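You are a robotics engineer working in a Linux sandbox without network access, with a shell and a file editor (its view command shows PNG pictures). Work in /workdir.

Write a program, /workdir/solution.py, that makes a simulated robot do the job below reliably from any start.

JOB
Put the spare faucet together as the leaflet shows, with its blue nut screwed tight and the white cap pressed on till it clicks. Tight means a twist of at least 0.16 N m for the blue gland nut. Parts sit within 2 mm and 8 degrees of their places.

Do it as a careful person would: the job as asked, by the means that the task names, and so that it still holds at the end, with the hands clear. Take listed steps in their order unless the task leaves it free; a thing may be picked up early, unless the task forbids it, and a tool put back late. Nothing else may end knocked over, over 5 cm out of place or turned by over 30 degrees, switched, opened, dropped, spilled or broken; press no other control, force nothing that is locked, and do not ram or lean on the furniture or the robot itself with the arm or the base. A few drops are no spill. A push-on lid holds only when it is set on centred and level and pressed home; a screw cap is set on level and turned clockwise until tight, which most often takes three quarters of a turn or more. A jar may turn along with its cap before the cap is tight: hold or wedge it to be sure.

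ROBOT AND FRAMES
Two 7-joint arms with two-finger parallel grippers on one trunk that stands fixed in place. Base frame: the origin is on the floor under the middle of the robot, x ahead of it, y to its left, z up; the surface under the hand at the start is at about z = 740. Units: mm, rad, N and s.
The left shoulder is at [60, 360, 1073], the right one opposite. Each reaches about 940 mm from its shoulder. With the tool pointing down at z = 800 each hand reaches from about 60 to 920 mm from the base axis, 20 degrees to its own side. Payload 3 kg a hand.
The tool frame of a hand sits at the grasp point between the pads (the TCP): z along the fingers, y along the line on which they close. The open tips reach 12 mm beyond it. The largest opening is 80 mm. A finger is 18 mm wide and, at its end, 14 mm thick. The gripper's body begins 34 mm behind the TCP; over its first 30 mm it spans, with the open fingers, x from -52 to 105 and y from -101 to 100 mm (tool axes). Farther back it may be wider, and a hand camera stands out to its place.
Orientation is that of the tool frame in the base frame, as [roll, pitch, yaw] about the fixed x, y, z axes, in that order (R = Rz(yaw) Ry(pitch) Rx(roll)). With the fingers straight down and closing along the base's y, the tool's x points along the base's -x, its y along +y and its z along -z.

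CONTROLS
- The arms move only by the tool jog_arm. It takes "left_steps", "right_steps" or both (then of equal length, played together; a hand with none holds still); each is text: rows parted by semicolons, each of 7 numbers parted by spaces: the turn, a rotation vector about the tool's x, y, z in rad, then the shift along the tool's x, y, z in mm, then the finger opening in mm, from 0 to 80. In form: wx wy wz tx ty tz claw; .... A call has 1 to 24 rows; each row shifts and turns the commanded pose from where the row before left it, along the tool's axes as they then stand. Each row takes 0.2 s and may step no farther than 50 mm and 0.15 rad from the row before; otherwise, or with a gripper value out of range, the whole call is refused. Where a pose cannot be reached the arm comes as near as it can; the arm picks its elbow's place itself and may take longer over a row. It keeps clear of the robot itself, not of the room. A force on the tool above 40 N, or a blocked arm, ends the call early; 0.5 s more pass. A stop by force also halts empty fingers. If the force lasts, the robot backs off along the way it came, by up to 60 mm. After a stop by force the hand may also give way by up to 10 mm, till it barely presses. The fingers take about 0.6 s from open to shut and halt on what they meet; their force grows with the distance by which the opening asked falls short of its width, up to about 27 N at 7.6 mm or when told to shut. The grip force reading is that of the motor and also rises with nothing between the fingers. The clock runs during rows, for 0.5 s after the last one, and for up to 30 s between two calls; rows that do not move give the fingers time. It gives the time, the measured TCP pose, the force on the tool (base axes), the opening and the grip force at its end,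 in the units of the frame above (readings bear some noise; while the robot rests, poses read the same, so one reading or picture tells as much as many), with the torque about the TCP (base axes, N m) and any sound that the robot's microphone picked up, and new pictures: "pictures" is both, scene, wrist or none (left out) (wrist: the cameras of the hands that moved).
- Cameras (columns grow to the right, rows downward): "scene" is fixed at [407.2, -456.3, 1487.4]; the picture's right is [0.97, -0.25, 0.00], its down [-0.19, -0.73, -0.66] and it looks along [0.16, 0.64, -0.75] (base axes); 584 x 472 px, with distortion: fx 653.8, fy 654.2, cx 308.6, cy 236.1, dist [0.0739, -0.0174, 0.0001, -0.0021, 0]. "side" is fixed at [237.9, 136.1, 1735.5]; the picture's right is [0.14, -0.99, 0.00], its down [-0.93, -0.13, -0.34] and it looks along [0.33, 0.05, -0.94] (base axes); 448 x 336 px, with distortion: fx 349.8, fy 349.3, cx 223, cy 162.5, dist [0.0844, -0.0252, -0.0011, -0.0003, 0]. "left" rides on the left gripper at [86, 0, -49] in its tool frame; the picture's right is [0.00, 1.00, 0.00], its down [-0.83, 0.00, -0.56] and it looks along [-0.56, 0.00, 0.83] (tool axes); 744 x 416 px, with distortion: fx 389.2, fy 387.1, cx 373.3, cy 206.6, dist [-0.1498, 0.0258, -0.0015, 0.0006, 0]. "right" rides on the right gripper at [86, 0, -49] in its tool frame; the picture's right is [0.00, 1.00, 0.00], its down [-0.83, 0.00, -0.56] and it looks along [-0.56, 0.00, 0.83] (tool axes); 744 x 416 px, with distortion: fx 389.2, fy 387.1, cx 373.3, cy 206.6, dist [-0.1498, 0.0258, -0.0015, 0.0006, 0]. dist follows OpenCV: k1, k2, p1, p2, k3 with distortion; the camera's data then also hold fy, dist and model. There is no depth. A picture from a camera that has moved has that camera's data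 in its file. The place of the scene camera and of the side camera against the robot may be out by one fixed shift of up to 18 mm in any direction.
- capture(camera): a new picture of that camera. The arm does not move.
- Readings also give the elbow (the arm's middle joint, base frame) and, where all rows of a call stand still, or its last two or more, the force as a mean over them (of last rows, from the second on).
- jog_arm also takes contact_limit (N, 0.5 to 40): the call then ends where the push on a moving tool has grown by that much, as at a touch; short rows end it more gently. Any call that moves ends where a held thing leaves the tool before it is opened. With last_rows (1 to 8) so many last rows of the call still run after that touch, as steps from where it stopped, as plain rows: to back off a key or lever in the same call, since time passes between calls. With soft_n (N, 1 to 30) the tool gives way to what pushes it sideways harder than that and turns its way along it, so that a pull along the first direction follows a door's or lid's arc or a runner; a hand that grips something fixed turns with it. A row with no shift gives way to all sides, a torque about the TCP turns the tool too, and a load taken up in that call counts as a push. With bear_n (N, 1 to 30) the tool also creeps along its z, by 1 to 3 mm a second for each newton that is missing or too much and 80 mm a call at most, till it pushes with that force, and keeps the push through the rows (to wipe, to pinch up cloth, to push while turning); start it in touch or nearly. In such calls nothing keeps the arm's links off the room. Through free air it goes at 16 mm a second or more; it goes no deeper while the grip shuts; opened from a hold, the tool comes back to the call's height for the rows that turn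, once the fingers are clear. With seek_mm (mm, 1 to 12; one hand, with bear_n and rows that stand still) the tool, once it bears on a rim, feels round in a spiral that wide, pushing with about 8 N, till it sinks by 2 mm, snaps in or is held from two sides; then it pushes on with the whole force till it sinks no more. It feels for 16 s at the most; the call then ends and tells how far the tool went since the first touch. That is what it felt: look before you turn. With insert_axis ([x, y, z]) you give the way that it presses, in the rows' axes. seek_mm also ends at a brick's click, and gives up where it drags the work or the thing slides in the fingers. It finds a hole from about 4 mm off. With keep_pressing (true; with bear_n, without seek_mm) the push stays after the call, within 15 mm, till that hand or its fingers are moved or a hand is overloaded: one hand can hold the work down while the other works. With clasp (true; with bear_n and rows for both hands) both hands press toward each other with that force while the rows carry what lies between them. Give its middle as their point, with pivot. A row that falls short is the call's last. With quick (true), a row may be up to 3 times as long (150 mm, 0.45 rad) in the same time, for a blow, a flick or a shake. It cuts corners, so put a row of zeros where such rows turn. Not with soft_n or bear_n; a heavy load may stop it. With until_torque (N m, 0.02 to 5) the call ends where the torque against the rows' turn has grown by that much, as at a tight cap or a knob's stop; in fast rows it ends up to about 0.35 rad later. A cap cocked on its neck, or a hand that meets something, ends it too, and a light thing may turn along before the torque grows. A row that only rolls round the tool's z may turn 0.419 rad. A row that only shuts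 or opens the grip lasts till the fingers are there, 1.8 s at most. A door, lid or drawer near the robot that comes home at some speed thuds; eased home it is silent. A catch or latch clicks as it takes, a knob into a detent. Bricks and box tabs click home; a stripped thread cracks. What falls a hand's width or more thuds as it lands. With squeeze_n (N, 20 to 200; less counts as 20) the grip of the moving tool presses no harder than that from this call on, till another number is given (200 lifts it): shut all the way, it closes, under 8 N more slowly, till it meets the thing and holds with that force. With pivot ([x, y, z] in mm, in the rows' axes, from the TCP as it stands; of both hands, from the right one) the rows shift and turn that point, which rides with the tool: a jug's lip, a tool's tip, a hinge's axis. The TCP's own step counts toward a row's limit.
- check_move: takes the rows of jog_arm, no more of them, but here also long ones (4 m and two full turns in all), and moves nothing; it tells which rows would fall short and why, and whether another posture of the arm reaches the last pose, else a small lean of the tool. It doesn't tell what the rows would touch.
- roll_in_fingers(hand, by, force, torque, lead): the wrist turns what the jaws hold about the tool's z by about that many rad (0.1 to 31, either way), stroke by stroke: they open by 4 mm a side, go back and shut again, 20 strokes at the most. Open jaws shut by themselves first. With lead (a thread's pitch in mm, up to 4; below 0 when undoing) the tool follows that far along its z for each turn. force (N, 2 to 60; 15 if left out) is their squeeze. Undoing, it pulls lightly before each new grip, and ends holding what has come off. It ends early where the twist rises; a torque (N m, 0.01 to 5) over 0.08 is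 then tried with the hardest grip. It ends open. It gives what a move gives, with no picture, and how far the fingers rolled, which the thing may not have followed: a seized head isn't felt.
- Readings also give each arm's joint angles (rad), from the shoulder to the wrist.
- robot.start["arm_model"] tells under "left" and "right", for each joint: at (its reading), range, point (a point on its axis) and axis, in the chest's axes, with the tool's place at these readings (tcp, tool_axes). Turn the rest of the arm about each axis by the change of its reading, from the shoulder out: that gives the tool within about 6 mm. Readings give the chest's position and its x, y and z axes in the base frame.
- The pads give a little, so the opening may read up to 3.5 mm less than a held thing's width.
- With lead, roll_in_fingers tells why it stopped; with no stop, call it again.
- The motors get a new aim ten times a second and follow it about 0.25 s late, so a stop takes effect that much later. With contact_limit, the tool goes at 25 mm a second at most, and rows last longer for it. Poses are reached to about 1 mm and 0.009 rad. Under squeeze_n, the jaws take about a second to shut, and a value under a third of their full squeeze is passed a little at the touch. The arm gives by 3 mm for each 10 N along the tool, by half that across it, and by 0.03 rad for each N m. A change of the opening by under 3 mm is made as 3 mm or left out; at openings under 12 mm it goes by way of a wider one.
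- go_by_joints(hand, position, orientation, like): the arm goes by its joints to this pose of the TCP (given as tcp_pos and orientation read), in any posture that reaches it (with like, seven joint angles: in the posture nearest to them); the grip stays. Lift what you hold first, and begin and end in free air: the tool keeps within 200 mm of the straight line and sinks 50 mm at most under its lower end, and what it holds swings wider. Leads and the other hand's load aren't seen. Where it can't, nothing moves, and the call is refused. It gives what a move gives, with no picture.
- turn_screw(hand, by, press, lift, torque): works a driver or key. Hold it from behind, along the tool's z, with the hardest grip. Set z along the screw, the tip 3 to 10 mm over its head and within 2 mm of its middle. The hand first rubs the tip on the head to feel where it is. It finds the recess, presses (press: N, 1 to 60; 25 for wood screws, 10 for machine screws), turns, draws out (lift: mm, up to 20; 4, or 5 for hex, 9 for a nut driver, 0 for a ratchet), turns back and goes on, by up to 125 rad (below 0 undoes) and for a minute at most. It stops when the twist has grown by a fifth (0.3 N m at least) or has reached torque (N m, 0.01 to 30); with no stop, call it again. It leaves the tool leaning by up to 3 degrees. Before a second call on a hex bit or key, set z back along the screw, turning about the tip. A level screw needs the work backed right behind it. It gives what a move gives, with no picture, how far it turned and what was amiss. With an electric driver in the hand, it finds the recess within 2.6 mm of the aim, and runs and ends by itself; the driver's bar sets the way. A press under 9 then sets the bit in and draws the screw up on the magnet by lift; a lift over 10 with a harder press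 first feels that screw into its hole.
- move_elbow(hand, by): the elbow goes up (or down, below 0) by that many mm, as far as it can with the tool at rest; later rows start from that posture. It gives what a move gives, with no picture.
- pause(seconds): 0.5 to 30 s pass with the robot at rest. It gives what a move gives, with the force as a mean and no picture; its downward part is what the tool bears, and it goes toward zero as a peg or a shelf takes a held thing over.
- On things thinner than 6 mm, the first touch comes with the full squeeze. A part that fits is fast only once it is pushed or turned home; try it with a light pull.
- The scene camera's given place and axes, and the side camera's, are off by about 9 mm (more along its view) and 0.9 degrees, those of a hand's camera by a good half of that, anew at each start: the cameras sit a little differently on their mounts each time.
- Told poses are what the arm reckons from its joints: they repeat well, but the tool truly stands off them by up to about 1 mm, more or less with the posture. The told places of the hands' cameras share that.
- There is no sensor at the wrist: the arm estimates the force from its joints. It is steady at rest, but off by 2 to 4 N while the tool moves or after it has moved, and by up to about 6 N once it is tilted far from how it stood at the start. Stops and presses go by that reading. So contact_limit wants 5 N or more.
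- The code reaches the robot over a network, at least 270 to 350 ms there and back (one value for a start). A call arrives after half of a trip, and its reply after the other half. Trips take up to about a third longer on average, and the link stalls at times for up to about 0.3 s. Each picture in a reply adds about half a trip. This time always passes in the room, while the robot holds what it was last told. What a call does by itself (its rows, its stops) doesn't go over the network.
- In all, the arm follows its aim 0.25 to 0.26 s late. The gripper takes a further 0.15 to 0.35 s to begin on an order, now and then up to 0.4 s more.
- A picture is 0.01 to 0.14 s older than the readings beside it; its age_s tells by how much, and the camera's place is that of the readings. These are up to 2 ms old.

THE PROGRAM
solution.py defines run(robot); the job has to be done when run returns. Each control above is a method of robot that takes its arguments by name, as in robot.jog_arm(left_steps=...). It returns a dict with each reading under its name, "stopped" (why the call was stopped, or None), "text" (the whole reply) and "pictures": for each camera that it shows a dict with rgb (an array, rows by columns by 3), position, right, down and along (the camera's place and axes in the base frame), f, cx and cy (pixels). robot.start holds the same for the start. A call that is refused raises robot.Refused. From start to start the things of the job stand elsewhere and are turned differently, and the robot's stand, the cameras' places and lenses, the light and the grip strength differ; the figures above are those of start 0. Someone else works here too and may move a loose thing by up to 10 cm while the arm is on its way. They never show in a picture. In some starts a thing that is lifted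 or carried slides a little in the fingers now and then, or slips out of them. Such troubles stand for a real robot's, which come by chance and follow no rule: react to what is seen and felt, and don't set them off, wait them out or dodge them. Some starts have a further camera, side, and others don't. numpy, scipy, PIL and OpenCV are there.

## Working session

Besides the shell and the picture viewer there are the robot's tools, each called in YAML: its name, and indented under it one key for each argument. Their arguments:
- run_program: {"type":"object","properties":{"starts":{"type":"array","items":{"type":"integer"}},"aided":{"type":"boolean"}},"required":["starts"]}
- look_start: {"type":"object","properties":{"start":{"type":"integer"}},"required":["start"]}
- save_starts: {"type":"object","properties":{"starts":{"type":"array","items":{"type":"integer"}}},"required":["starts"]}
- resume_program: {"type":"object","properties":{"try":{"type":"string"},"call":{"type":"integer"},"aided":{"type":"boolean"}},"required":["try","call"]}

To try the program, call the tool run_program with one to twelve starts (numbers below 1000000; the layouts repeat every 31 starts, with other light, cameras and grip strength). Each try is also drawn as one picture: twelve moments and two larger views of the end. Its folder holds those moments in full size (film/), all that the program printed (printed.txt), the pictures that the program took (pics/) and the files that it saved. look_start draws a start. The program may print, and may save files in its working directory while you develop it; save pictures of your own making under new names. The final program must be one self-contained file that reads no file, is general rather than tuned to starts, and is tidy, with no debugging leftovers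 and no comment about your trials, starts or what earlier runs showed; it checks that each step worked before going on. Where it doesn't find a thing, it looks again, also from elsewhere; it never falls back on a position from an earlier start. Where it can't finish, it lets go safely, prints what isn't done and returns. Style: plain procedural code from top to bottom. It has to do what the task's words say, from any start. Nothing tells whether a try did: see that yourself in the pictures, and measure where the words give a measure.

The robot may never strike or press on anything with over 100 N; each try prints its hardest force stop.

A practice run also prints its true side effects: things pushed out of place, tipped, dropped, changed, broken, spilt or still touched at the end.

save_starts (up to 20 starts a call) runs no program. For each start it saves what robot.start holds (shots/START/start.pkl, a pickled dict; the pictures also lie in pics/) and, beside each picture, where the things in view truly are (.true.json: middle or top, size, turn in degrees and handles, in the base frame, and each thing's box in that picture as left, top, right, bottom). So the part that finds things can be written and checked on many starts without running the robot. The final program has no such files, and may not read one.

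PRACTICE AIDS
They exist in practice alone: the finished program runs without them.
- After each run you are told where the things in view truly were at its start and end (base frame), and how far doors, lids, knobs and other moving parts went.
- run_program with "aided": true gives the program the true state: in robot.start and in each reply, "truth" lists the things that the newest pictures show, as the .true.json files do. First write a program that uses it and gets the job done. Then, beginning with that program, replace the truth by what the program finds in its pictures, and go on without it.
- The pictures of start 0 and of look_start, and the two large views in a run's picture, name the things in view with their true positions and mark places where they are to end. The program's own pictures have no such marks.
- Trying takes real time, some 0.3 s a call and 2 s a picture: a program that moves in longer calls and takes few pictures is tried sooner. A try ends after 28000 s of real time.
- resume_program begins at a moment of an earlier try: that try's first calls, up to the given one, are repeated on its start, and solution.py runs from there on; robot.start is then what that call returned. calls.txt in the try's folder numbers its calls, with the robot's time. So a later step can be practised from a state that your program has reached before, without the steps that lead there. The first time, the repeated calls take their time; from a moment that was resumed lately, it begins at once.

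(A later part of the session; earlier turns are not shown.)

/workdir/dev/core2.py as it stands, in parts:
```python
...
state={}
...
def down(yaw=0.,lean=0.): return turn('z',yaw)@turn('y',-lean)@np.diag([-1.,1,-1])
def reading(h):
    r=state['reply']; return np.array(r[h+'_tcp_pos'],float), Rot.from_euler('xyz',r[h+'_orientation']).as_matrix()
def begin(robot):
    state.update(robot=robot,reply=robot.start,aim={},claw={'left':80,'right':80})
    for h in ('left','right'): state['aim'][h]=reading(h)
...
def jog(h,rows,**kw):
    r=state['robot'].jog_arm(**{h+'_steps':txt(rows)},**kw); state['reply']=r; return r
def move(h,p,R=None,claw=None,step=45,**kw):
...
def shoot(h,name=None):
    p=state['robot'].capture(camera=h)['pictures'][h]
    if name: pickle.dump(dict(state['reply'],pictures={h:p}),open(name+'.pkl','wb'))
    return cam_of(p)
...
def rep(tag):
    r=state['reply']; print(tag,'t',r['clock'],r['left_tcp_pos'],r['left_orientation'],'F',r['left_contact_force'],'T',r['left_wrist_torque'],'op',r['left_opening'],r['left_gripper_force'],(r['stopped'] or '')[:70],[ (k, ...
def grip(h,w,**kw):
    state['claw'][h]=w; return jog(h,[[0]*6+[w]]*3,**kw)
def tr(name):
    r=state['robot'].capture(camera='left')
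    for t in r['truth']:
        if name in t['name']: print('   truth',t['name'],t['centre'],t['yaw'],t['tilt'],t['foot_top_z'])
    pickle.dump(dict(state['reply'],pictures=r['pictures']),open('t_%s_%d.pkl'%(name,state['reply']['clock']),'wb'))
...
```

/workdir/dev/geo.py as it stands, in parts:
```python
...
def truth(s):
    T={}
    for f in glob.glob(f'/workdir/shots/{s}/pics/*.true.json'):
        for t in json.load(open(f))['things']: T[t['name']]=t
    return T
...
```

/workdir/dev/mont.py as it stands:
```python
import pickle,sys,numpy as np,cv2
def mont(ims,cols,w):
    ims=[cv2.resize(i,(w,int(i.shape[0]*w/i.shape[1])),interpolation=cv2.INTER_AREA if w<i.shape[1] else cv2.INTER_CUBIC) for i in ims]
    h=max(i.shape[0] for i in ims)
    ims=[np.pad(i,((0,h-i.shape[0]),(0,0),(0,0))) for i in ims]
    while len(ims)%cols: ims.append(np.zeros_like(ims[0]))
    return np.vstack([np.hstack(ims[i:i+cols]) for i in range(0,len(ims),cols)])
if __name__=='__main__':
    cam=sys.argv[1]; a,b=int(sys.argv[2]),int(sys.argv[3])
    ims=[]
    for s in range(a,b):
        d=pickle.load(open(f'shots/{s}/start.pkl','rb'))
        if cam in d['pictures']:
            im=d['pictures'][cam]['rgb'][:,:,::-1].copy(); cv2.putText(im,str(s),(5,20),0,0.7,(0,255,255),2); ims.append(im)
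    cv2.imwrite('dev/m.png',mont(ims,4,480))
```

```bash
cd /workdir; grep -v -E '^(left_|right_|chest|clock|fingers rolled|strokes)' runs/013_start20/printed.txt | cut -c1-260; cat runs/013_start20/calls.txt | tail -n 14
```

```text
start t 189.2 [669.9, 121.3, 858.0] [-3.136, 0.002, 1.793] F [-3.6, 6.0, 6.3] T [-0.12, 0.08, 0.01] op 43.2 21.7  [('arm_model', {'left': {'at': [-0.13055, -0.63827, 0.04765, 2.766, 0.03368, 1.01386, -0.11048], 'range': [[-2.86234, 2.86234], [-1.72788, 1.72788
opened t 191.9 [669.8, 121.3, 858.0] [-3.136, 0.002, 1.791] F [0.0, 0.6, 0.8] T [-0.14, 0.02, 0.01] op 60.3 0.1  []
pause t 193.2 [669.8, 121.3, 858.0] [-3.136, 0.002, 1.791] F [-0.1, 0.6, 0.7] T [-0.14, 0.03, 0.0] op 60.3 0.1  []
pause t 194.7 [669.8, 121.3, 858.0] [-3.136, 0.002, 1.791] F [-0.1, 0.7, 0.7] T [-0.14, 0.02, 0.02] op 60.3 0.0  []
  move short left [670.1 119.8 858. ] [-0.3 -2.4 -1.2] None
back t 197.5 [669.8, 117.4, 856.8] [3.141, 0.003, -3.14] F [2.1, 2.1, 1.6] T [-0.13, 0.22, 0.02] op 60.3 0.0  []
back t 198.6 [670.4, 120.1, 857.5] [3.14, 0.002, 3.138] F [1.0, 0.3, 1.1] T [-0.08, 0.01, 0.13] op 60.3 0.0  []
roll t 229.9 [670.2, 120.5, 855.3] [3.141, 0.002, 1.417] F [1.3, 2.3, 0.2] T [-0.22, 0.2, 0.05] op 67.6 0.1  [('fingers rolled', 7.994), ('strokes', 4)]
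   truth blue gland nut [670.0, 120.0, 847.0] 48.0 0 [838.0, 855.0]
roll t 262.3 [670.2, 119.9, 853.2] [-3.138, 0.002, -0.302] F [-0.8, 2.3, 0.7] T [-0.32, 0.02, 0.13] op 67.6 0.1  [('fingers rolled', 7.994), ('strokes', 4)]
   truth blue gland nut [670.0, 120.0, 844.0] -50.0 0 [836.0, 853.0]
roll t 286.1 [670.5, 119.5, 853.3] [-3.141, 0.0, 2.365] F [0.1, 1.5, 1.0] T [-0.11, 0.07, 0.08] op 67.6 0.0 the twist at the wrist rose to the torque asked for [('fingers rolled', 0.209), ('strokes', 2)]
   truth blue gland nut [670.0, 120.0, 844.0] -77.0 0 [835.0, 852.0]
stopped: the twist at the wrist rose to the torque asked for
   truth brass spindle [670.0, 120.0, 854.0] 175.0 0 [828.0, 881.0]
124 189.2 s jog_arm
125 191.9 s jog_arm
126 193.2 s pause
127 194.7 s pause
128 197.5 s jog_arm
129 198.6 s jog_arm
130 229.9 s roll_in_fingers
131 230.2 s capture
132 262.3 s roll_in_fingers
133 262.7 s capture
134 286.1 s roll_in_fingers
135 286.5 s capture
136 287.0 s capture
137 287.6 s capture
```

```bash
cd /workdir; sed -i "s/'truth','pictures')\])/'truth','pictures','arm_model') and not k.startswith('stopped')])/" dev/core2.py; cat dev/core2.py > solution.py; cat >> solution.py <<'EOF'
def run(robot):
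    begin(robot); h='left'; state['claw'][h]=0
    b=np.array([670.09,119.84,845])
    rep('start')
    for tq in (0.3,0.3,0.45,0.6,0.9,1.5):
        r=robot.roll_in_fingers(hand=h,by=2,force=20,torque=tq,lead=2); state['reply']=r; rep('roll %.2f'%tq); tr('nut')
        print([l for l in r['text'].split('\n') if not l.startswith(('left_','right_','chest','clock'))])
    tr('spindle'); tr('packing')
EOF
```

```text
(no output)
```

resume_program:
  try: "013_start20"
  call: 134
  aided: true

```text
start 20: the program ran to its end; ended at 382 s after 14 calls; force stops 0; side effects: none; picture: runs/014_start20/film.png
truly, at the start (base frame, mm): steel strainer cup middle [531.0, 262.0, 746.0], turned 80.0 degrees; black seat ring middle [568.0, 22.0, 745.0], turned 43.0 degrees; white valve disc middle [608.0, 308.0, 745.0], turned -159.0 degrees; brass spindle middle [654.0, 245.0, 766.0], turned 83.0 degrees; red packing ring middle [758.0, 361.0, 745.0], turned 70.0 degrees; blue faucet lever middle [471.0, -68.0, 746.0], turned -19.0 degrees; blue gland nut middle [542.0, 177.0, 748.0], turned -139.0 degrees; white lever cap middle [466.0, 157.0, 746.0], turned 153.0 degrees
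truly, at the end (base frame, mm): brass spindle middle [670.0, 120.0, 854.0], turned 175.0 degrees; blue faucet lever middle [471.0, -68.0, 746.0], turned -19.0 degrees; blue gland nut middle [670.0, 120.0, 844.0], turned -78.0 degrees; faucet leaflet middle [908.0, 195.0, 873.0], turned -95.0 degrees; fan wheel middle [570.0, -410.0, 761.0], turned -90.0 degrees; blower side plate middle [737.0, -409.0, 765.0], turned -70.0 degrees; blue blower case middle [687.0, -645.0, 770.0], turned -90.0 degrees
start t 286.1 [670.6, 119.6, 853.1] [3.142, 0.0, 2.365] F [0.1, 1.5, 1.0] T [-0.11, 0.07, 0.08] op 67.6 0.0 the twist at the wrist rose to the torque asked for [('fingers rolled', 0.209), ('strokes', 2)]
roll 0.30 t 299.3 [670.7, 119.4, 853.2] [3.141, -0.002, 2.25] F [1.0, 1.7, 0.6] T [-0.21, 0.12, 0.08] op 67.3 0.0 the twist at the wrist rose to the torque asked for [('fingers rolled', 0.035), ('strokes', 2)]
   truth blue gland nut [670.0, 120.0, 844.0] -76.0 0 [835.0, 852.0]
['fingers rolled: 0.035', 'strokes: 2', 'stopped: the twist at the wrist rose to the torque asked for']
roll 0.30 t 313.6 [670.5, 119.3, 853.3] [-3.142, -0.003, 2.037] F [1.6, 0.9, 1.9] T [-0.12, 0.26, -0.07] op 67.3 0.0 the twist at the wrist rose to the torque asked for [('fingers rolled', 0.017), ('strokes', 2)]
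   truth blue gland nut [670.0, 120.0, 844.0] -78.0 0 [835.0, 852.0]
['fingers rolled: 0.017', 'strokes: 2', 'stopped: the twist at the wrist rose to the torque asked for']
roll 0.45 t 327.3 [670.5, 119.3, 853.4] [-3.14, -0.004, 2.013] F [0.7, 0.4, -0.1] T [-0.12, 0.2, 0.06] op 65.5 0.1 the twist at the wrist rose to the torque asked for [('fingers rolled', 0.017), ('strokes', 2)]
   truth blue gland nut [670.0, 120.0, 844.0] -78.0 0 [835.0, 852.0]
['fingers rolled: 0.017', 'strokes: 2', 'stopped: the twist at the wrist rose to the torque asked for']
roll 0.60 t 337.8 [669.3, 120.7, 854.4] [-3.14, 0.002, 0.012] F [1.9, 1.4, 2.2] T [-0.22, 0.14, 0.14] op 65.8 0.0  [('fingers rolled', 2.007), ('strokes', 2)]
   truth blue gland nut [670.0, 120.0, 844.0] -78.0 0 [835.0, 852.0]
['fingers rolled: 2.007', 'strokes: 2']
roll 0.90 t 356.0 [669.3, 119.8, 855.6] [-3.141, 0.006, -0.925] F [2.0, 1.4, 2.2] T [-0.08, 0.38, 0.0] op 66.3 0.1  [('fingers rolled', 2.007), ('strokes', 2)]
   truth blue gland nut [670.0, 120.0, 844.0] -78.0 0 [835.0, 852.0]
['fingers rolled: 2.007', 'strokes: 2']
roll 1.50 t 379.9 [669.7, 120.5, 856.9] [-3.135, 0.002, -0.815] F [1.4, 1.5, -0.2] T [-0.14, 0.2, -0.01] op 67.6 0.0  [('fingers rolled', 2.007), ('strokes', 2)]
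   truth blue gland nut [670.0, 120.0, 844.0] -78.0 0 [835.0, 852.0]
['fingers rolled: 2.007', 'strokes: 2']
   truth brass spindle [670.0, 120.0, 854.0] 175.0 0 [828.0, 881.0]
```

```bash
cd /workdir; cat dev/core2.py > solution.py; cat >> solution.py <<'EOF'
def trim(h,p,R=None):
    for i in range(3):
        move(h,p,R)
        q,Q=reading(h)
        if np.linalg.norm(q-p)<0.6: break
        state['aim'][h]=(q,state['aim'][h][1])
def run(robot):
    begin(robot); h='left'; state['claw'][h]=67
    b=np.array([670.09,119.84,845])
    move(h,[*b[:2],940]); trim(h,np.array([*b[:2],940]),down(0))
    yaw=-19; d=np.array([np.cos(np.radians(yaw)),np.sin(np.radians(yaw))]); hub=np.array([471,-68])-28.5*d
    g=hub+22*d
    move(h,[*g,940],down(yaw),claw=40); trim(h,np.array([*g,810])); shoot(h,'lever_pre')
    trim(h,np.array([*g,754.5])); shoot(h,'lever_at'); grip(h,0); rep('gripped'); shoot(h,'lever_grip'); tr('lever')
    move(h,[*g,940]); tr('faucet lever')
    move(h,[*(b[:2]+[-22,0]),940],down(yaw)); move(h,[*(b[:2]+[-22,0]),940],down(-100));move(h,[*(b[:2]+[-22,0]),940],down(-180)); rep('turned'); tr('faucet lever')
    trim(h,np.array([*(b[:2]+[-22,0]),905])); shoot(h,'lever_hover'); rep('hover'); tr('faucet lever')
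EOF
```

```text
(no output)
```

resume_program:
  try: "013_start20"
  call: 134
  aided: true

```text
start 20: the program ran to its end; ended at 319 s after 24 calls; force stops 0; side effects: tp lever is still touched; picture: runs/015_start20/film.png
truly, at the start (base frame, mm): steel strainer cup middle [531.0, 262.0, 746.0], turned 80.0 degrees; black seat ring middle [568.0, 22.0, 745.0], turned 43.0 degrees; white valve disc middle [608.0, 308.0, 745.0], turned -159.0 degrees; brass spindle middle [654.0, 245.0, 766.0], turned 83.0 degrees; red packing ring middle [758.0, 361.0, 745.0], turned 70.0 degrees; blue faucet lever middle [471.0, -68.0, 746.0], turned -19.0 degrees; blue gland nut middle [542.0, 177.0, 748.0], turned -139.0 degrees; white lever cap middle [466.0, 157.0, 746.0], turned 153.0 degrees
truly, at the end (base frame, mm): brass spindle middle [670.0, 120.0, 854.0], turned 175.0 degrees; blue faucet lever middle [641.0, 119.0, 897.0], turned -180.0 degrees; blue gland nut middle [670.0, 120.0, 844.0], turned -77.0 degrees; white lever cap middle [466.0, 157.0, 746.0], turned 153.0 degrees; faucet leaflet middle [908.0, 195.0, 873.0], turned -95.0 degrees; fan wheel middle [570.0, -410.0, 761.0], turned -90.0 degrees; blower side plate middle [737.0, -409.0, 765.0], turned -70.0 degrees; blue blower case middle [687.0, -645.0, 770.0], turned -90.0 degrees
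gripped t 300.8 [465.9, -65.5, 754.7] [3.141, -0.005, 2.808] F [0.2, 1.4, 0.2] T [-0.24, 0.1, 0.24] op 14.3 22.8  []
   truth blue faucet lever [471.0, -67.0, 746.0] -19.0 0 [740.0, 752.0]
   truth white lever cap [466.0, 157.0, 746.0] 153.0 0 [740.0, 752.0]
   truth blue faucet lever [469.0, -68.0, 931.0] -19.0 0 [924.0, 937.0]
turned t 313.8 [647.7, 120.1, 940.0] [-3.14, 0.003, 0.003] F [1.2, 0.0, 1.0] T [-0.05, 0.02, 0.06] op 14.0 22.8  []
   truth blue faucet lever [640.0, 120.0, 931.0] -180.0 2 [924.0, 938.0]
hover t 317.8 [648.4, 118.7, 905.4] [-3.14, 0.003, 0.003] F [0.2, 2.4, 0.8] T [-0.37, 0.08, 0.04] op 14.0 22.6  []
   truth blue faucet lever [641.0, 119.0, 897.0] -180.0 2 [890.0, 904.0]
```

```bash
cd /workdir; cat dev/show.py; python dev/show.py 015_start20 0 lever_pre lever_at lever_grip lever_hover; cat runs/015_start20/calls.txt | tail -n 4
```

```text
import pickle,sys,cv2,numpy as np
sys.path.insert(0,'dev')
from mont import mont
run=sys.argv[1]; half=int(sys.argv[2]); ims=[]
for n in sys.argv[3:]:
    d=pickle.load(open(f'runs/{run}/{n}.pkl','rb'))
    p=list(d['pictures'].values())[0]; im=p['rgb'][:,:,::-1]
    if half: im=im[max(0,208-half):208+half,372-half:372+half]
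    im=cv2.resize(im[::-1,::-1],None,fx=(620/im.shape[1] if half else 1.3),fy=(620/im.shape[1] if half else 1.3),interpolation=cv2.INTER_CUBIC)
    im=(255*(im/255.)**0.7).astype(np.uint8)
    cv2.putText(im,n,(5,20),0,0.7,(0,255,255),2); ims.append(im)
cv2.imwrite('dev/m.png',mont(ims,3 if half else 2,ims[0].shape[1]))
155 316.7 s jog_arm
156 317.8 s jog_arm
157 318.1 s capture
158 318.6 s capture
```

View /workdir/dev/m.png

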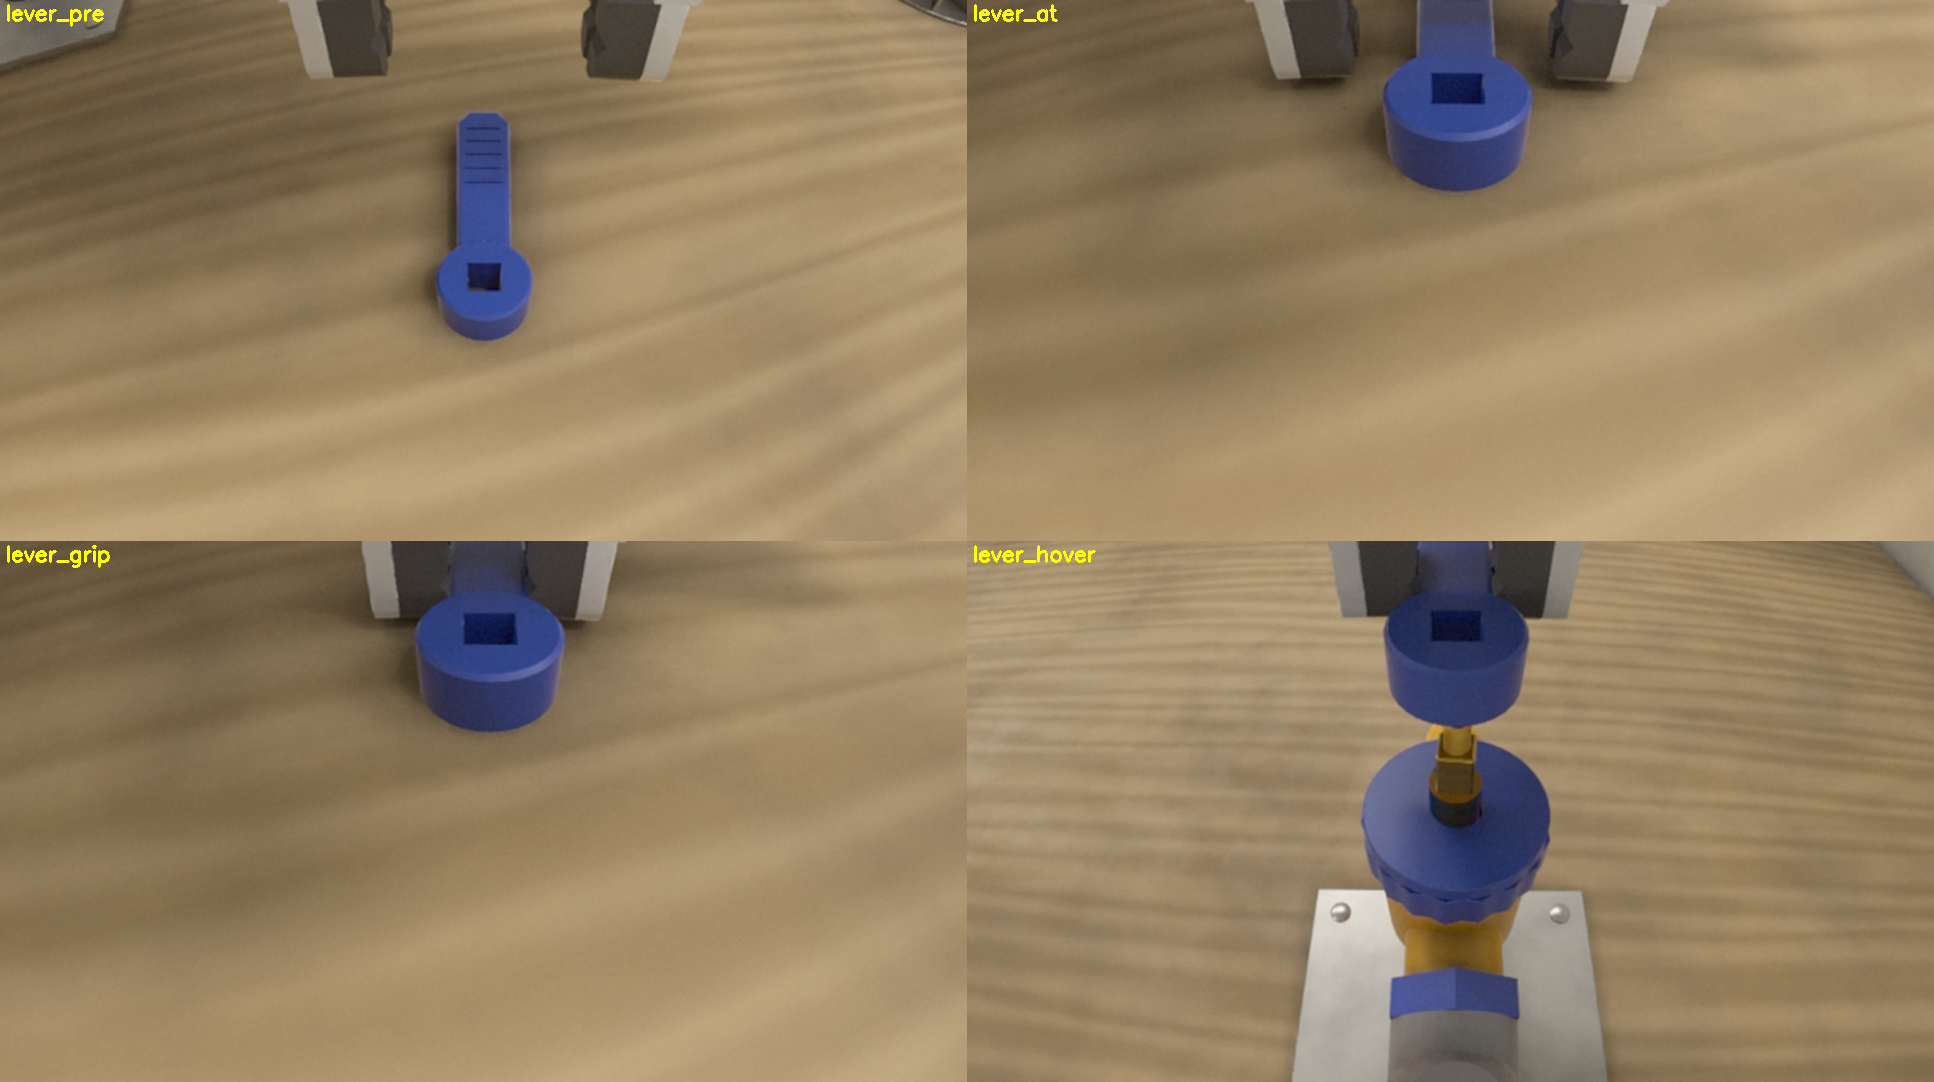

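```bash
cd /workdir; cat >> dev/core2.py <<'EOF'
def trim(h,p,R=None):
    p=np.array(p,float)
    for i in range(3):
        move(h,p,R)
        q,Q=reading(h)
        if np.linalg.norm(q-p)<0.6: break
        state['aim'][h]=(q,state['aim'][h][1])
def extra():
    print([l for l in state['reply']['text'].split('\n') if not l.startswith(('left_','right_','chest','clock'))])
EOF
cat dev/core2.py > solution.py; cat >> solution.py <<'EOF'
def run(robot):
    begin(robot); h='left'; state['claw'][h]=0
    b=np.array([670.09,119.84,845])
    g=b[:2]+[-22.3,0]
    trim(h,[*g,900],down(180)); rep('hover')
    move(h,[*g,872],step=1,contact_limit=6); rep('down'); tr('faucet lever'); tr('spindle'); shoot(h,'a')
    if reading(h)[0][2]>878:
        jog(h,[[0]*7]*3,bear_n=8,seek_mm=2); rep('seek'); extra(); tr('faucet lever'); tr('spindle'); shoot(h,'b')
    grip(h,35); rep('open'); tr('faucet lever'); shoot(h,'c')
    move(h,[*g,940]); tr('faucet lever'); shoot(h,'d')
EOF
```

```text
(no output)
```

resume_program:
  try: "015_start20"
  call: 156
  aided: true

```text
start 20: the program ran to its end; ended at 334 s after 12 calls; force stops 0; side effects: none; picture: runs/016_start20/film.png
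truly, at the start (base frame, mm): steel strainer cup middle [531.0, 262.0, 746.0], turned 80.0 degrees; black seat ring middle [568.0, 22.0, 745.0], turned 43.0 degrees; white valve disc middle [608.0, 308.0, 745.0], turned -159.0 degrees; brass spindle middle [654.0, 245.0, 766.0], turned 83.0 degrees; red packing ring middle [758.0, 361.0, 745.0], turned 70.0 degrees; blue faucet lever middle [471.0, -68.0, 746.0], turned -19.0 degrees; blue gland nut middle [542.0, 177.0, 748.0], turned -139.0 degrees; white lever cap middle [466.0, 157.0, 746.0], turned 153.0 degrees
truly, at the end (base frame, mm): brass spindle middle [670.0, 120.0, 854.0], turned 180.0 degrees; blue faucet lever middle [642.0, 120.0, 866.0], turned 180.0 degrees; blue gland nut middle [670.0, 120.0, 844.0], turned -76.0 degrees; white lever cap middle [466.0, 157.0, 746.0], turned 153.0 degrees; faucet leaflet middle [908.0, 195.0, 873.0], turned -95.0 degrees; fan wheel middle [570.0, -410.0, 761.0], turned -90.0 degrees; blower side plate middle [737.0, -409.0, 765.0], turned -70.0 degrees; blue blower case middle [687.0, -645.0, 770.0], turned -90.0 degrees
hover t 318.7 [647.5, 119.4, 900.0] [3.141, -0.005, -0.005] F [0.2, 0.1, 1.6] T [0.12, 0.17, 0.09] op 14.0 23.3  []
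  move short left [647.8 119.8 872. ] [0.2 0.1 2.9] None
down t 326.1 [648.0, 119.9, 874.9] [3.142, -0.011, -0.005] F [2.5, 1.0, 6.6] T [-0.1, 0.14, 0.23] op 14.0 22.8  []
   truth blue faucet lever [641.0, 120.0, 866.0] 180.0 3 [858.0, 874.0]
   truth brass spindle [669.0, 120.0, 854.0] 180.0 1 [827.0, 881.0]
open t 330.0 [648.0, 119.8, 874.9] [3.142, -0.011, -0.005] F [1.3, 0.7, 0.6] T [-0.15, 0.18, 0.15] op 35.1 0.1  []
   truth blue faucet lever [642.0, 120.0, 866.0] 180.0 4 [857.0, 875.0]
  move short left [647.8 119.8 940. ] [ 0.4  0.2 -2.6] None
   truth blue faucet lever [642.0, 120.0, 866.0] 180.0 4 [857.0, 875.0]
```

```bash
cd /workdir; tail -n 2 runs/016_start20/calls.txt; cat dev/core2.py > solution.py; cat >> solution.py <<'EOF'
def run(robot):
    begin(robot); h='left'; state['claw'][h]=35
    b=np.array([670.09,119.84,845])
    move(h,[*b[:2],940],down(90)); move(h,[*b[:2],940],down(0)); shoot(h,'lever_on')
    c=np.array([466,157.])
    move(h,[*c,940],claw=40); trim(h,[*c,812]); shoot(h,'cap_pre'); trim(h,[*c,756.5]); grip(h,0); rep('grip'); shoot(h,'cap_grip')
    move(h,[*c,930]); move(h,[*b[:2],930]); trim(h,[*b[:2],910]); shoot(h,'cap_hover'); tr('cap')
    move(h,[*b[:2],885],step=1,contact_limit=6); rep('touch'); extra(); tr('cap'); shoot(h,'cap_touch')
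    for f in (10,15,20,25,30):
        jog(h,[[0]*7]*6,bear_n=f); rep('press %d'%f); extra(); tr('cap')
        if 'click' in state['reply']['text']: break
    shoot(h,'cap_pressed')
    grip(h,40); move(h,[*b[:2],930]); shoot(h,'end'); tr('lever')
EOF
```

```text
167 332.7 s capture
168 333.3 s capture
```

resume_program:
  try: "016_start20"
  call: 166
  aided: true

```text
start 20: the program ran to its end; ended at 393 s after 39 calls; force stops 0; side effects: pressed on wallx+ with the arm or base; picture: runs/017_start20/film.png
truly, at the start (base frame, mm): steel strainer cup middle [531.0, 262.0, 746.0], turned 80.0 degrees; black seat ring middle [568.0, 22.0, 745.0], turned 43.0 degrees; white valve disc middle [608.0, 308.0, 745.0], turned -159.0 degrees; brass spindle middle [654.0, 245.0, 766.0], turned 83.0 degrees; red packing ring middle [758.0, 361.0, 745.0], turned 70.0 degrees; blue faucet lever middle [471.0, -68.0, 746.0], turned -19.0 degrees; blue gland nut middle [542.0, 177.0, 748.0], turned -139.0 degrees; white lever cap middle [466.0, 157.0, 746.0], turned 153.0 degrees
truly, at the end (base frame, mm): brass spindle middle [670.0, 120.0, 854.0], turned 176.0 degrees; blue faucet lever middle [642.0, 122.0, 866.0], turned 176.0 degrees; blue gland nut middle [670.0, 120.0, 844.0], turned -77.0 degrees; white lever cap middle [466.0, 157.0, 746.0], turned 153.0 degrees; faucet leaflet middle [908.0, 195.0, 873.0], turned -95.0 degrees; fan wheel middle [570.0, -410.0, 761.0], turned -90.0 degrees; blower side plate middle [737.0, -409.0, 765.0], turned -70.0 degrees; blue blower case middle [687.0, -645.0, 770.0], turned -90.0 degrees
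arm so far: 300 N', 'stops so far: 7', "stopped in row 12 (left hand): the force on the tool changed by as much as was asked; the commanded pose now lies on the row's line, as far along as the tool got"]
   truth white lever cap [466.0, 157.0, 746.0] 153.0 0 [740.0, 752.0]
press 10 t 375.9 [665.7, 125.2, 892.1] [-3.133, -0.011, -1.546] F [1.3, 2.1, 10.5] T [-0.18, 0.11, 0.12] op 0.0 16.6  [('hardest press of base, trunk or arm so far', '300 N'), ('stops so far', 7)]
["left joints allow a turn about the tool's z of: [0.0, -5.76]", 'hardest press of base, trunk or arm so far: 300 N', 'stops so far: 7']
   truth white lever cap [466.0, 157.0, 746.0] 153.0 0 [740.0, 752.0]
press 15 t 378.6 [666.1, 125.1, 892.0] [-3.131, -0.013, -1.546] F [2.0, 2.3, 13.9] T [-0.25, 0.16, 0.05] op 0.0 16.8  [('hardest press of base, trunk or arm so far', '300 N'), ('stops so far', 7)]
["left joints allow a turn about the tool's z of: [0.0, -5.76]", 'hardest press of base, trunk or arm so far: 300 N', 'stops so far: 7']
   truth white lever cap [466.0, 157.0, 746.0] 153.0 0 [740.0, 752.0]
press 20 t 381.2 [666.2, 125.0, 891.8] [-3.129, -0.014, -1.545] F [1.5, 3.2, 19.5] T [-0.27, 0.15, 0.05] op 0.0 16.7  [('hardest press of base, trunk or arm so far', '300 N'), ('stops so far', 7)]
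["left joints allow a turn about the tool's z of: [0.0, -5.76]", 'hardest press of base, trunk or arm so far: 300 N', 'stops so far: 7']
   truth white lever cap [466.0, 157.0, 746.0] 153.0 0 [740.0, 752.0]
press 25 t 383.8 [666.5, 125.0, 891.6] [-3.127, -0.015, -1.545] F [0.0, 4.2, 25.3] T [-0.33, 0.12, 0.06] op 0.0 17.2  [('hardest press of base, trunk or arm so far', '300 N'), ('stops so far', 7)]
["left joints allow a turn about the tool's z of: [0.0, -5.76]", 'hardest press of base, trunk or arm so far: 300 N', 'stops so far: 7']
   truth white lever cap [466.0, 157.0, 746.0] 153.0 0 [740.0, 752.0]
press 30 t 386.4 [666.6, 125.0, 891.5] [-3.126, -0.017, -1.545] F [-1.1, 5.1, 29.3] T [-0.34, 0.12, 0.07] op 0.0 16.8  [('hardest press of base, trunk or arm so far', '300 N'), ('stops so far', 7)]
["left joints allow a turn about the tool's z of: [0.0, -5.76]", 'hardest press of base, trunk or arm so far: 300 N', 'stops so far: 7']
   truth white lever cap [466.0, 157.0, 746.0] 153.0 0 [740.0, 752.0]
  move short left [670.1 119.8 930. ] [ -0.8   0.5 -16. ] None
   truth blue faucet lever [642.0, 122.0, 866.0] 176.0 4 [857.0, 875.0]
   truth white lever cap [466.0, 157.0, 746.0] 153.0 0 [740.0, 752.0]
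```

```bash
cd /workdir; cut -c1-420 runs/017_start20/printed.txt | head -24
```

```text
  move short left [466. 157. 940.] [ 172.4 -241.1    0. ] None
  move short left [466. 157. 812.] [ 47.2 -83.5  35. ] stopped in row 8 (left hand): the arm was blocked (forearm on something outside); the commanded pose is now the measured one
  move short left [466. 157. 812.] [ 38.5 -86.1  28.9] stopped in row 2 (left hand): the arm was blocked (forearm on something outside); the commanded pose is now the measured one
  move short left [466. 157. 812.] [ 26.5 -91.1  24.2] stopped in row 2 (left hand): the arm was blocked (forearm on something outside); the commanded pose is now the measured one
  move short left [466.  157.  756.5] [ 20.9 -79.3  67.4] stopped in row 2 (left hand): the arm was blocked (forearm on something outside); the commanded pose is now the measured one
  move short left [466.  157.  756.5] [ 17.8 -74.6  61.6] stopped in row 2 (left hand): the arm was blocked (forearm on something outside); the commanded pose is now the measured one
  move short left [466.  157.  756.5] [ 14.  -66.1  53.2] stopped in row 2 (left hand): the arm was blocked (forearm on something outside); the commanded pose is now the measured one
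grip t 354.9 [480.0, 90.7, 809.8] [-3.136, -0.004, -1.59] F [1.0, 1.5, 0.5] T [-0.16, 0.22, -0.05] op 0.0 16.9  [('hardest press of base, trunk or arm so far', '300 N'), ('stops so far', 6)]
  move short left [466. 157. 930.] [  11.1  -61.9 -106.8] stopped in row 2 (left hand): the arm was blocked (forearm on something outside); the commanded pose is now the measured one
  move short left [670.1 119.8 930. ] [-22.8  -3.5 -13.4] None
  move short left [670.1 119.8 910. ] [-21.5  -2.9   6.5] None
  move short left [670.1 119.8 910. ] [-20.1  -2.    5.5] None
  move short left [670.1 119.8 910. ] [-18.9  -1.4   5.5] None
   truth white lever cap [466.0, 157.0, 746.0] 153.0 0 [740.0, 752.0]
  move short left [670.1 119.8 885. ] [-4.1  5.5  7.5] stopped in row 12 (left hand): the force on the tool changed by as much as was asked; the commanded pose now lies on the row's line, as far along as the tool got
touch t 372.8 [666.0, 125.3, 892.5] [-3.138, -0.009, -1.547] F [0.0, 1.5, 1.9] T [-0.16, 0.04, 0.17] op 0.0 17.0 stopped in row 12 (left hand): the force on the tool changed by as muc [('hardest press of base, trunk or arm so far', '300 N'), ('stops so far', 7)]
["left joints allow a turn about the tool's z of: [0.0, -5.76]", 'hardest press of base, trunk or arm so far: 300 N', 'stops so far: 7', "stopped in row 12 (left hand): the force on the tool changed by as much as was asked; the commanded pose now lies on the row's line, as far along as the tool got"]
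   truth white lever cap [466.0, 157.0, 746.0] 153.0 0 [740.0, 752.0]
press 10 t 375.9 [665.7, 125.2, 892.1] [-3.133, -0.011, -1.546] F [1.3, 2.1, 10.5] T [-0.18, 0.11, 0.12] op 0.0 16.6  [('hardest press of base, trunk or arm so far', '300 N'), ('stops so far', 7)]
["left joints allow a turn about the tool's z of: [0.0, -5.76]", 'hardest press of base, trunk or arm so far: 300 N', 'stops so far: 7']
   truth white lever cap [466.0, 157.0, 746.0] 153.0 0 [740.0, 752.0]
press 15 t 378.6 [666.1, 125.1, 892.0] [-3.131, -0.013, -1.546] F [2.0, 2.3, 13.9] T [-0.25, 0.16, 0.05] op 0.0 16.8  [('hardest press of base, trunk or arm so far', '300 N'), ('stops so far', 7)]
["left joints allow a turn about the tool's z of: [0.0, -5.76]", 'hardest press of base, trunk or arm so far: 300 N', 'stops so far: 7']
   truth white lever cap [466.0, 157.0, 746.0] 153.0 0 [740.0, 752.0]
```

View /workdir/runs/017_start20/film.png

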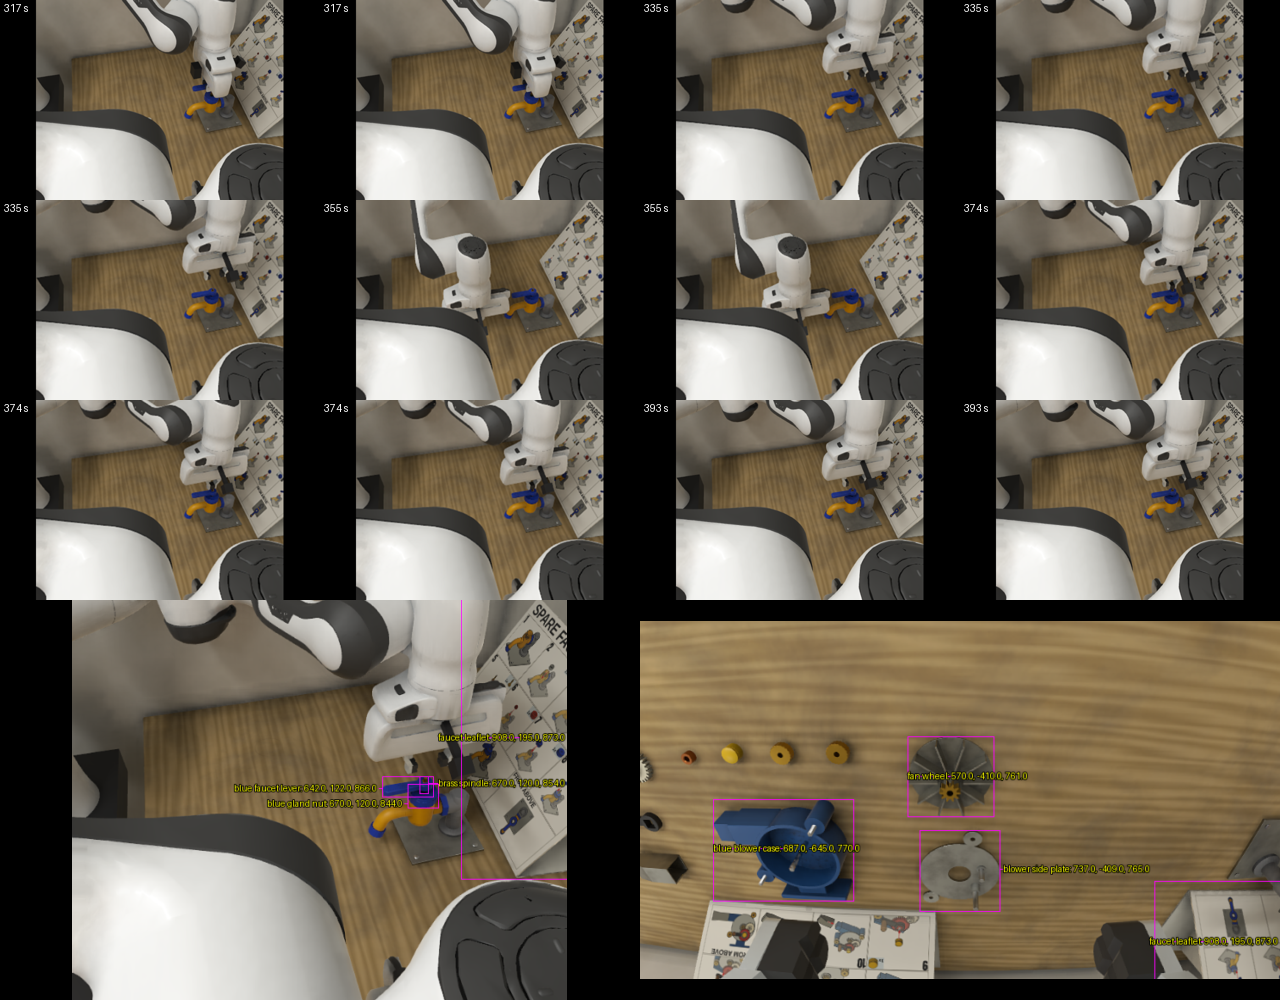

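```bash
cd /workdir; sed -i 's/down(90)); move/down(-90)); move/' solution.py; sed -i "s/rep('grip');/rep('grip'); print(state['reply']['left_joint angles'],state['reply']['left_elbow']);/" solution.py; grep -n "down(-90)" solution.py
```

```text
165:    move(h,[*b[:2],940],down(-90)); move(h,[*b[:2],940],down(0)); shoot(h,'lever_on')
```

resume_program:
  try: "016_start20"
  call: 166
  aided: true

```text
start 20: the program ran to its end; ended at 378 s after 32 calls; force stops 0; side effects: none; picture: runs/018_start20/film.png
truly, at the start (base frame, mm): steel strainer cup middle [531.0, 262.0, 746.0], turned 80.0 degrees; black seat ring middle [568.0, 22.0, 745.0], turned 43.0 degrees; white valve disc middle [608.0, 308.0, 745.0], turned -159.0 degrees; brass spindle middle [654.0, 245.0, 766.0], turned 83.0 degrees; red packing ring middle [758.0, 361.0, 745.0], turned 70.0 degrees; blue faucet lever middle [471.0, -68.0, 746.0], turned -19.0 degrees; blue gland nut middle [542.0, 177.0, 748.0], turned -139.0 degrees; white lever cap middle [466.0, 157.0, 746.0], turned 153.0 degrees
truly, at the end (base frame, mm): blue faucet lever middle [642.0, 121.0, 867.0], turned 177.0 degrees; blue gland nut middle [670.0, 120.0, 844.0], turned -77.0 degrees; white lever cap middle [670.0, 120.0, 880.0], turned 154.0 degrees; faucet leaflet middle [908.0, 195.0, 873.0], turned -95.0 degrees; fan wheel middle [570.0, -410.0, 761.0], turned -90.0 degrees; blower side plate middle [737.0, -409.0, 765.0], turned -70.0 degrees; blue blower case middle [687.0, -645.0, 770.0], turned -90.0 degrees
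grip t 346.4 [465.7, 157.4, 756.4] [-3.138, -0.004, 3.14] F [0.2, 1.1, 0.5] T [-0.07, 0.09, 0.05] op 16.9 23.1  []
[0.37, 0.442, 0.066, 2.501, -0.119, 0.202, 0.546] [253.0, 279.2, 1323.1]
   truth white lever cap [670.0, 120.0, 899.0] 153.0 0 [893.0, 905.0]
  move short left [670.1 119.8 885. ] [ 0.4 -0.2  6.5] stopped in row 22 (left hand): the force on the tool changed by as much as was asked; the commanded pose now lies on the row's line, as far along as the tool got
touch t 358.2 [670.5, 119.6, 891.5] [-3.138, -0.003, 3.14] F [1.4, 0.8, 2.6] T [0.05, 0.14, 0.18] op 17.2 23.2 stopped in row 22 (left hand): the force on the tool changed by as muc []
["left joints allow a turn about the tool's z of: [4.538, -2.269]", "stopped in row 22 (left hand): the force on the tool changed by as much as was asked; the commanded pose now lies on the row's line, as far along as the tool got"]
   truth white lever cap [670.0, 120.0, 881.0] 153.0 0 [875.0, 887.0]
press 10 t 361.3 [670.7, 119.4, 891.1] [-3.136, 0.0, 3.14] F [1.3, 0.9, 9.9] T [-0.09, 0.27, 0.15] op 17.2 23.0  []
["left joints allow a turn about the tool's z of: [4.538, -2.269]"]
   truth white lever cap [671.0, 119.0, 881.0] 153.0 0 [875.0, 887.0]
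press 15 t 364.0 [670.9, 119.5, 889.9] [-3.138, 0.002, 3.14] F [-0.5, 1.2, 15.5] T [0.04, 0.42, 0.1] op 17.2 22.9  [('heard', 'snap')]
["left joints allow a turn about the tool's z of: [4.538, -2.269]", 'heard: snap']
   truth white lever cap [671.0, 119.0, 880.0] 153.0 0 [874.0, 886.0]
press 20 t 366.7 [671.3, 119.5, 889.8] [-3.138, 0.002, 3.14] F [-2.3, 1.9, 19.4] T [0.06, 0.43, 0.09] op 17.2 23.5  []
["left joints allow a turn about the tool's z of: [4.538, -2.269]"]
   truth white lever cap [671.0, 119.0, 880.0] 153.0 1 [873.0, 886.0]
press 25 t 369.2 [671.6, 119.5, 889.9] [-3.138, 0.003, 3.14] F [-4.1, 2.8, 24.6] T [0.07, 0.44, 0.09] op 16.9 22.8  []
["left joints allow a turn about the tool's z of: [4.538, -2.269]"]
   truth white lever cap [671.0, 119.0, 880.0] 153.0 2 [873.0, 886.0]
press 30 t 371.9 [672.0, 119.5, 886.3] [-3.136, 0.007, 3.14] F [-5.3, 5.9, 30.6] T [-0.23, 0.22, 0.26] op 17.2 22.6  []
["left joints allow a turn about the tool's z of: [4.538, -2.269]"]
   truth white lever cap [671.0, 119.0, 880.0] 153.0 1 [873.0, 886.0]
  move short left [670.1 119.8 930. ] [ -0.9   0.8 -22.4] None
   truth blue faucet lever [642.0, 121.0, 867.0] 177.0 2 [860.0, 874.0]
   truth white lever cap [670.0, 120.0, 880.0] 154.0 0 [874.0, 886.0]
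```

```bash
cd /workdir; cat dev/geo.py; python - <<'EOF'
import json,glob,numpy as np
t=json.load(open('shots/20/pics/000_scene.true.json'))['things']
for x in t[:3]: print(x)
EOF
ls runs/004_start2 runs/007_start100
```

```text
import numpy as np, cv2, pickle, json, glob
from scipy.spatial.transform import Rotation as Rot
def cam_of(p):
    R=np.column_stack([p['right'],p['down'],p['along']]); u,_,vt=np.linalg.svd(R)
    return dict(pos=np.array(p['position'],float),R=u@vt,K=np.array([p['f'],p['fy'],p['cx'],p['cy']]),dist=np.array(p['dist'],float),rgb=p['rgb'])
def project(c,P):
    q=(np.asarray(P,float)-c['pos'])@c['R']; z=np.maximum(q[...,2],1e-3)
    x,y=q[...,0]/z,q[...,1]/z; r2=np.minimum(x*x+y*y,4.0); k1,k2,p1,p2,k3=c['dist']
    k=1+r2*(k1+r2*(k2+r2*k3))
    return np.stack([c['K'][0]*(x*k+2*p1*x*y+p2*(r2+2*x*x))+c['K'][2],c['K'][1]*(y*k+p1*(r2+2*y*y)+2*p2*x*y)+c['K'][3]],-1)
def rays(c,uv):
    f,fy,cx,cy=c['K']; K=np.array([[f,0,cx],[0,fy,cy],[0,0,1]])
    n=cv2.undistortPointsIter(np.asarray(uv,float).reshape(-1,1,2),K,c['dist'],None,None,(3,30,1e-8)).reshape(-1,2)
    return np.c_[n,np.ones(len(n))]@c['R'].T
def on_plane(c,uv,z):
    d=rays(c,uv); return c['pos']+d*((z-c['pos'][2])/d[:,2])[:,None]
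def top_view(c,x0,x1,y0,y1,z,s):
    X,Y=np.meshgrid(np.arange(x1,x0,-s),np.arange(y1,y0,-s),indexing='ij')
    uv=project(c,np.stack([X,Y,np.full_like(X,z,dtype=float)],-1)).astype(np.float32)
    return cv2.remap(c['rgb'],uv[...,0],uv[...,1],cv2.INTER_CUBIC)
def truth(s):
    T={}
    for f in glob.glob(f'/workdir/shots/{s}/pics/*.true.json'):
        for t in json.load(open(f))['things']: T[t['name']]=t
    return T
def start(s): return pickle.load(open(f'/workdir/shots/{s}/start.pkl','rb'))
{'name': 'steel strainer cup', 'centre': [531.0, 262.0, 746.0], 'size': [28.0, 28.0, 12.0], 'yaw': 80.0, 'tilt': 0, 'foot_top_z': [740.0, 752.0], 'box': [284, 219, 302, 235]}
{'name': 'black seat ring', 'centre': [568.0, 22.0, 745.0], 'size': [28.0, 28.0, 11.0], 'yaw': 43.0, 'tilt': 0, 'foot_top_z': [740.0, 751.0], 'box': [350, 333, 371, 354]}
{'name': 'white valve disc', 'centre': [608.0, 308.0, 745.0], 'size': [28.0, 28.0, 11.0], 'yaw': -159.0, 'tilt': 0, 'foot_top_z': [740.0, 751.0], 'box': [324, 193, 340, 208]}
runs/004_start2:
calls.txt
film
film.png
leaf_00.pkl
leaf_01.pkl
leaf_10.pkl
leaf_11.pkl
leaf_20.pkl
leaf_21.pkl
leaf_all.pkl
pics
printed.txt
solution.py

runs/007_start100:
calls.txt
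film
film.png
ov0.pkl
ov1.pkl
pics
printed.txt
solution.py
```

```bash
cd /workdir; python - <<'EOF'
import sys; sys.path.insert(0,'dev')
from geo import *
for s in range(31):
    T=truth(s); L=[t for n,t in T.items() if 'faucet leaflet' in n]
    parts={n:t for n,t in T.items() if any(k in n for k in('strainer','seat ring','valve disc','spindle','packing','faucet lever','gland','lever cap'))}
    if not L: print(s,'no leaflet',len(parts)); continue
    L=L[0]; a=np.radians(L['yaw']); u=np.array([np.cos(a),np.sin(a)]); n=np.array([u[1],-u[0]])
    if n[0]>0: n=-n
    c=np.array(L['centre'][:2]); out=[]
    for k,t in parts.items():
        q=np.array(t['centre'][:2])-c; f=q@n-96; sd=abs(q@u)-210
        out.append((round(np.hypot(max(f,0),max(sd,0))),round(f),round(sd),k.split()[-1],t['centre'][:2]))
    out.sort(); my=max(t['centre'][1] for t in parts.values())
    fw=[t['centre'] for n_,t in T.items() if 'fan wheel' in n_]
    print(s,len(parts),'leaf',L['centre'][:2],L['yaw'],'nearest',out[0],'maxy',my,'miny',min(t['centre'][1] for t in parts.values()),'fan',fw[0][:2] if fw else None)
EOF
python dev/show.py 004_start2 0 leaf_00 leaf_01 leaf_10 leaf_11
```

```text
0 no leaflet 8
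1 no leaflet 8
2 8 leaf [940.0, 142.0] -86.0 nearest (115, 112, 24, 'cap', [716.0, 361.0]) maxy 444.0 miny -85.0 fan None
3 no leaflet 8
4 no leaflet 8
5 no leaflet 8
6 no leaflet 8
7 no leaflet 8
8 8 leaf [939.0, -18.0] -101.0 nearest (210, 210, -59, 'nut', [668.0, 189.0]) maxy 407.0 miny -242.0 fan None
9 no leaflet 8
10 no leaflet 8
11 no leaflet 8
12 no leaflet 8
13 no leaflet 8
14 no leaflet 8
15 no leaflet 8
16 no leaflet 8
17 no leaflet 8
18 no leaflet 8
19 no leaflet 8
20 no leaflet 8
21 no leaflet 8
22 no leaflet 8
23 no leaflet 8
24 no leaflet 8
25 no leaflet 8
26 no leaflet 8
27 8 leaf [915.0, 14.0] -91.0 nearest (38, 38, -59, 'ring', [784.0, 167.0]) maxy 233.0 miny -77.0 fan [570.0, -460.0]
28 no leaflet 8
29 no leaflet 8
30 8 leaf [968.0, 107.0] -93.0 nearest (53, 53, -4, 'lever', [808.0, -91.0]) maxy 311.0 miny -142.0 fan None
```

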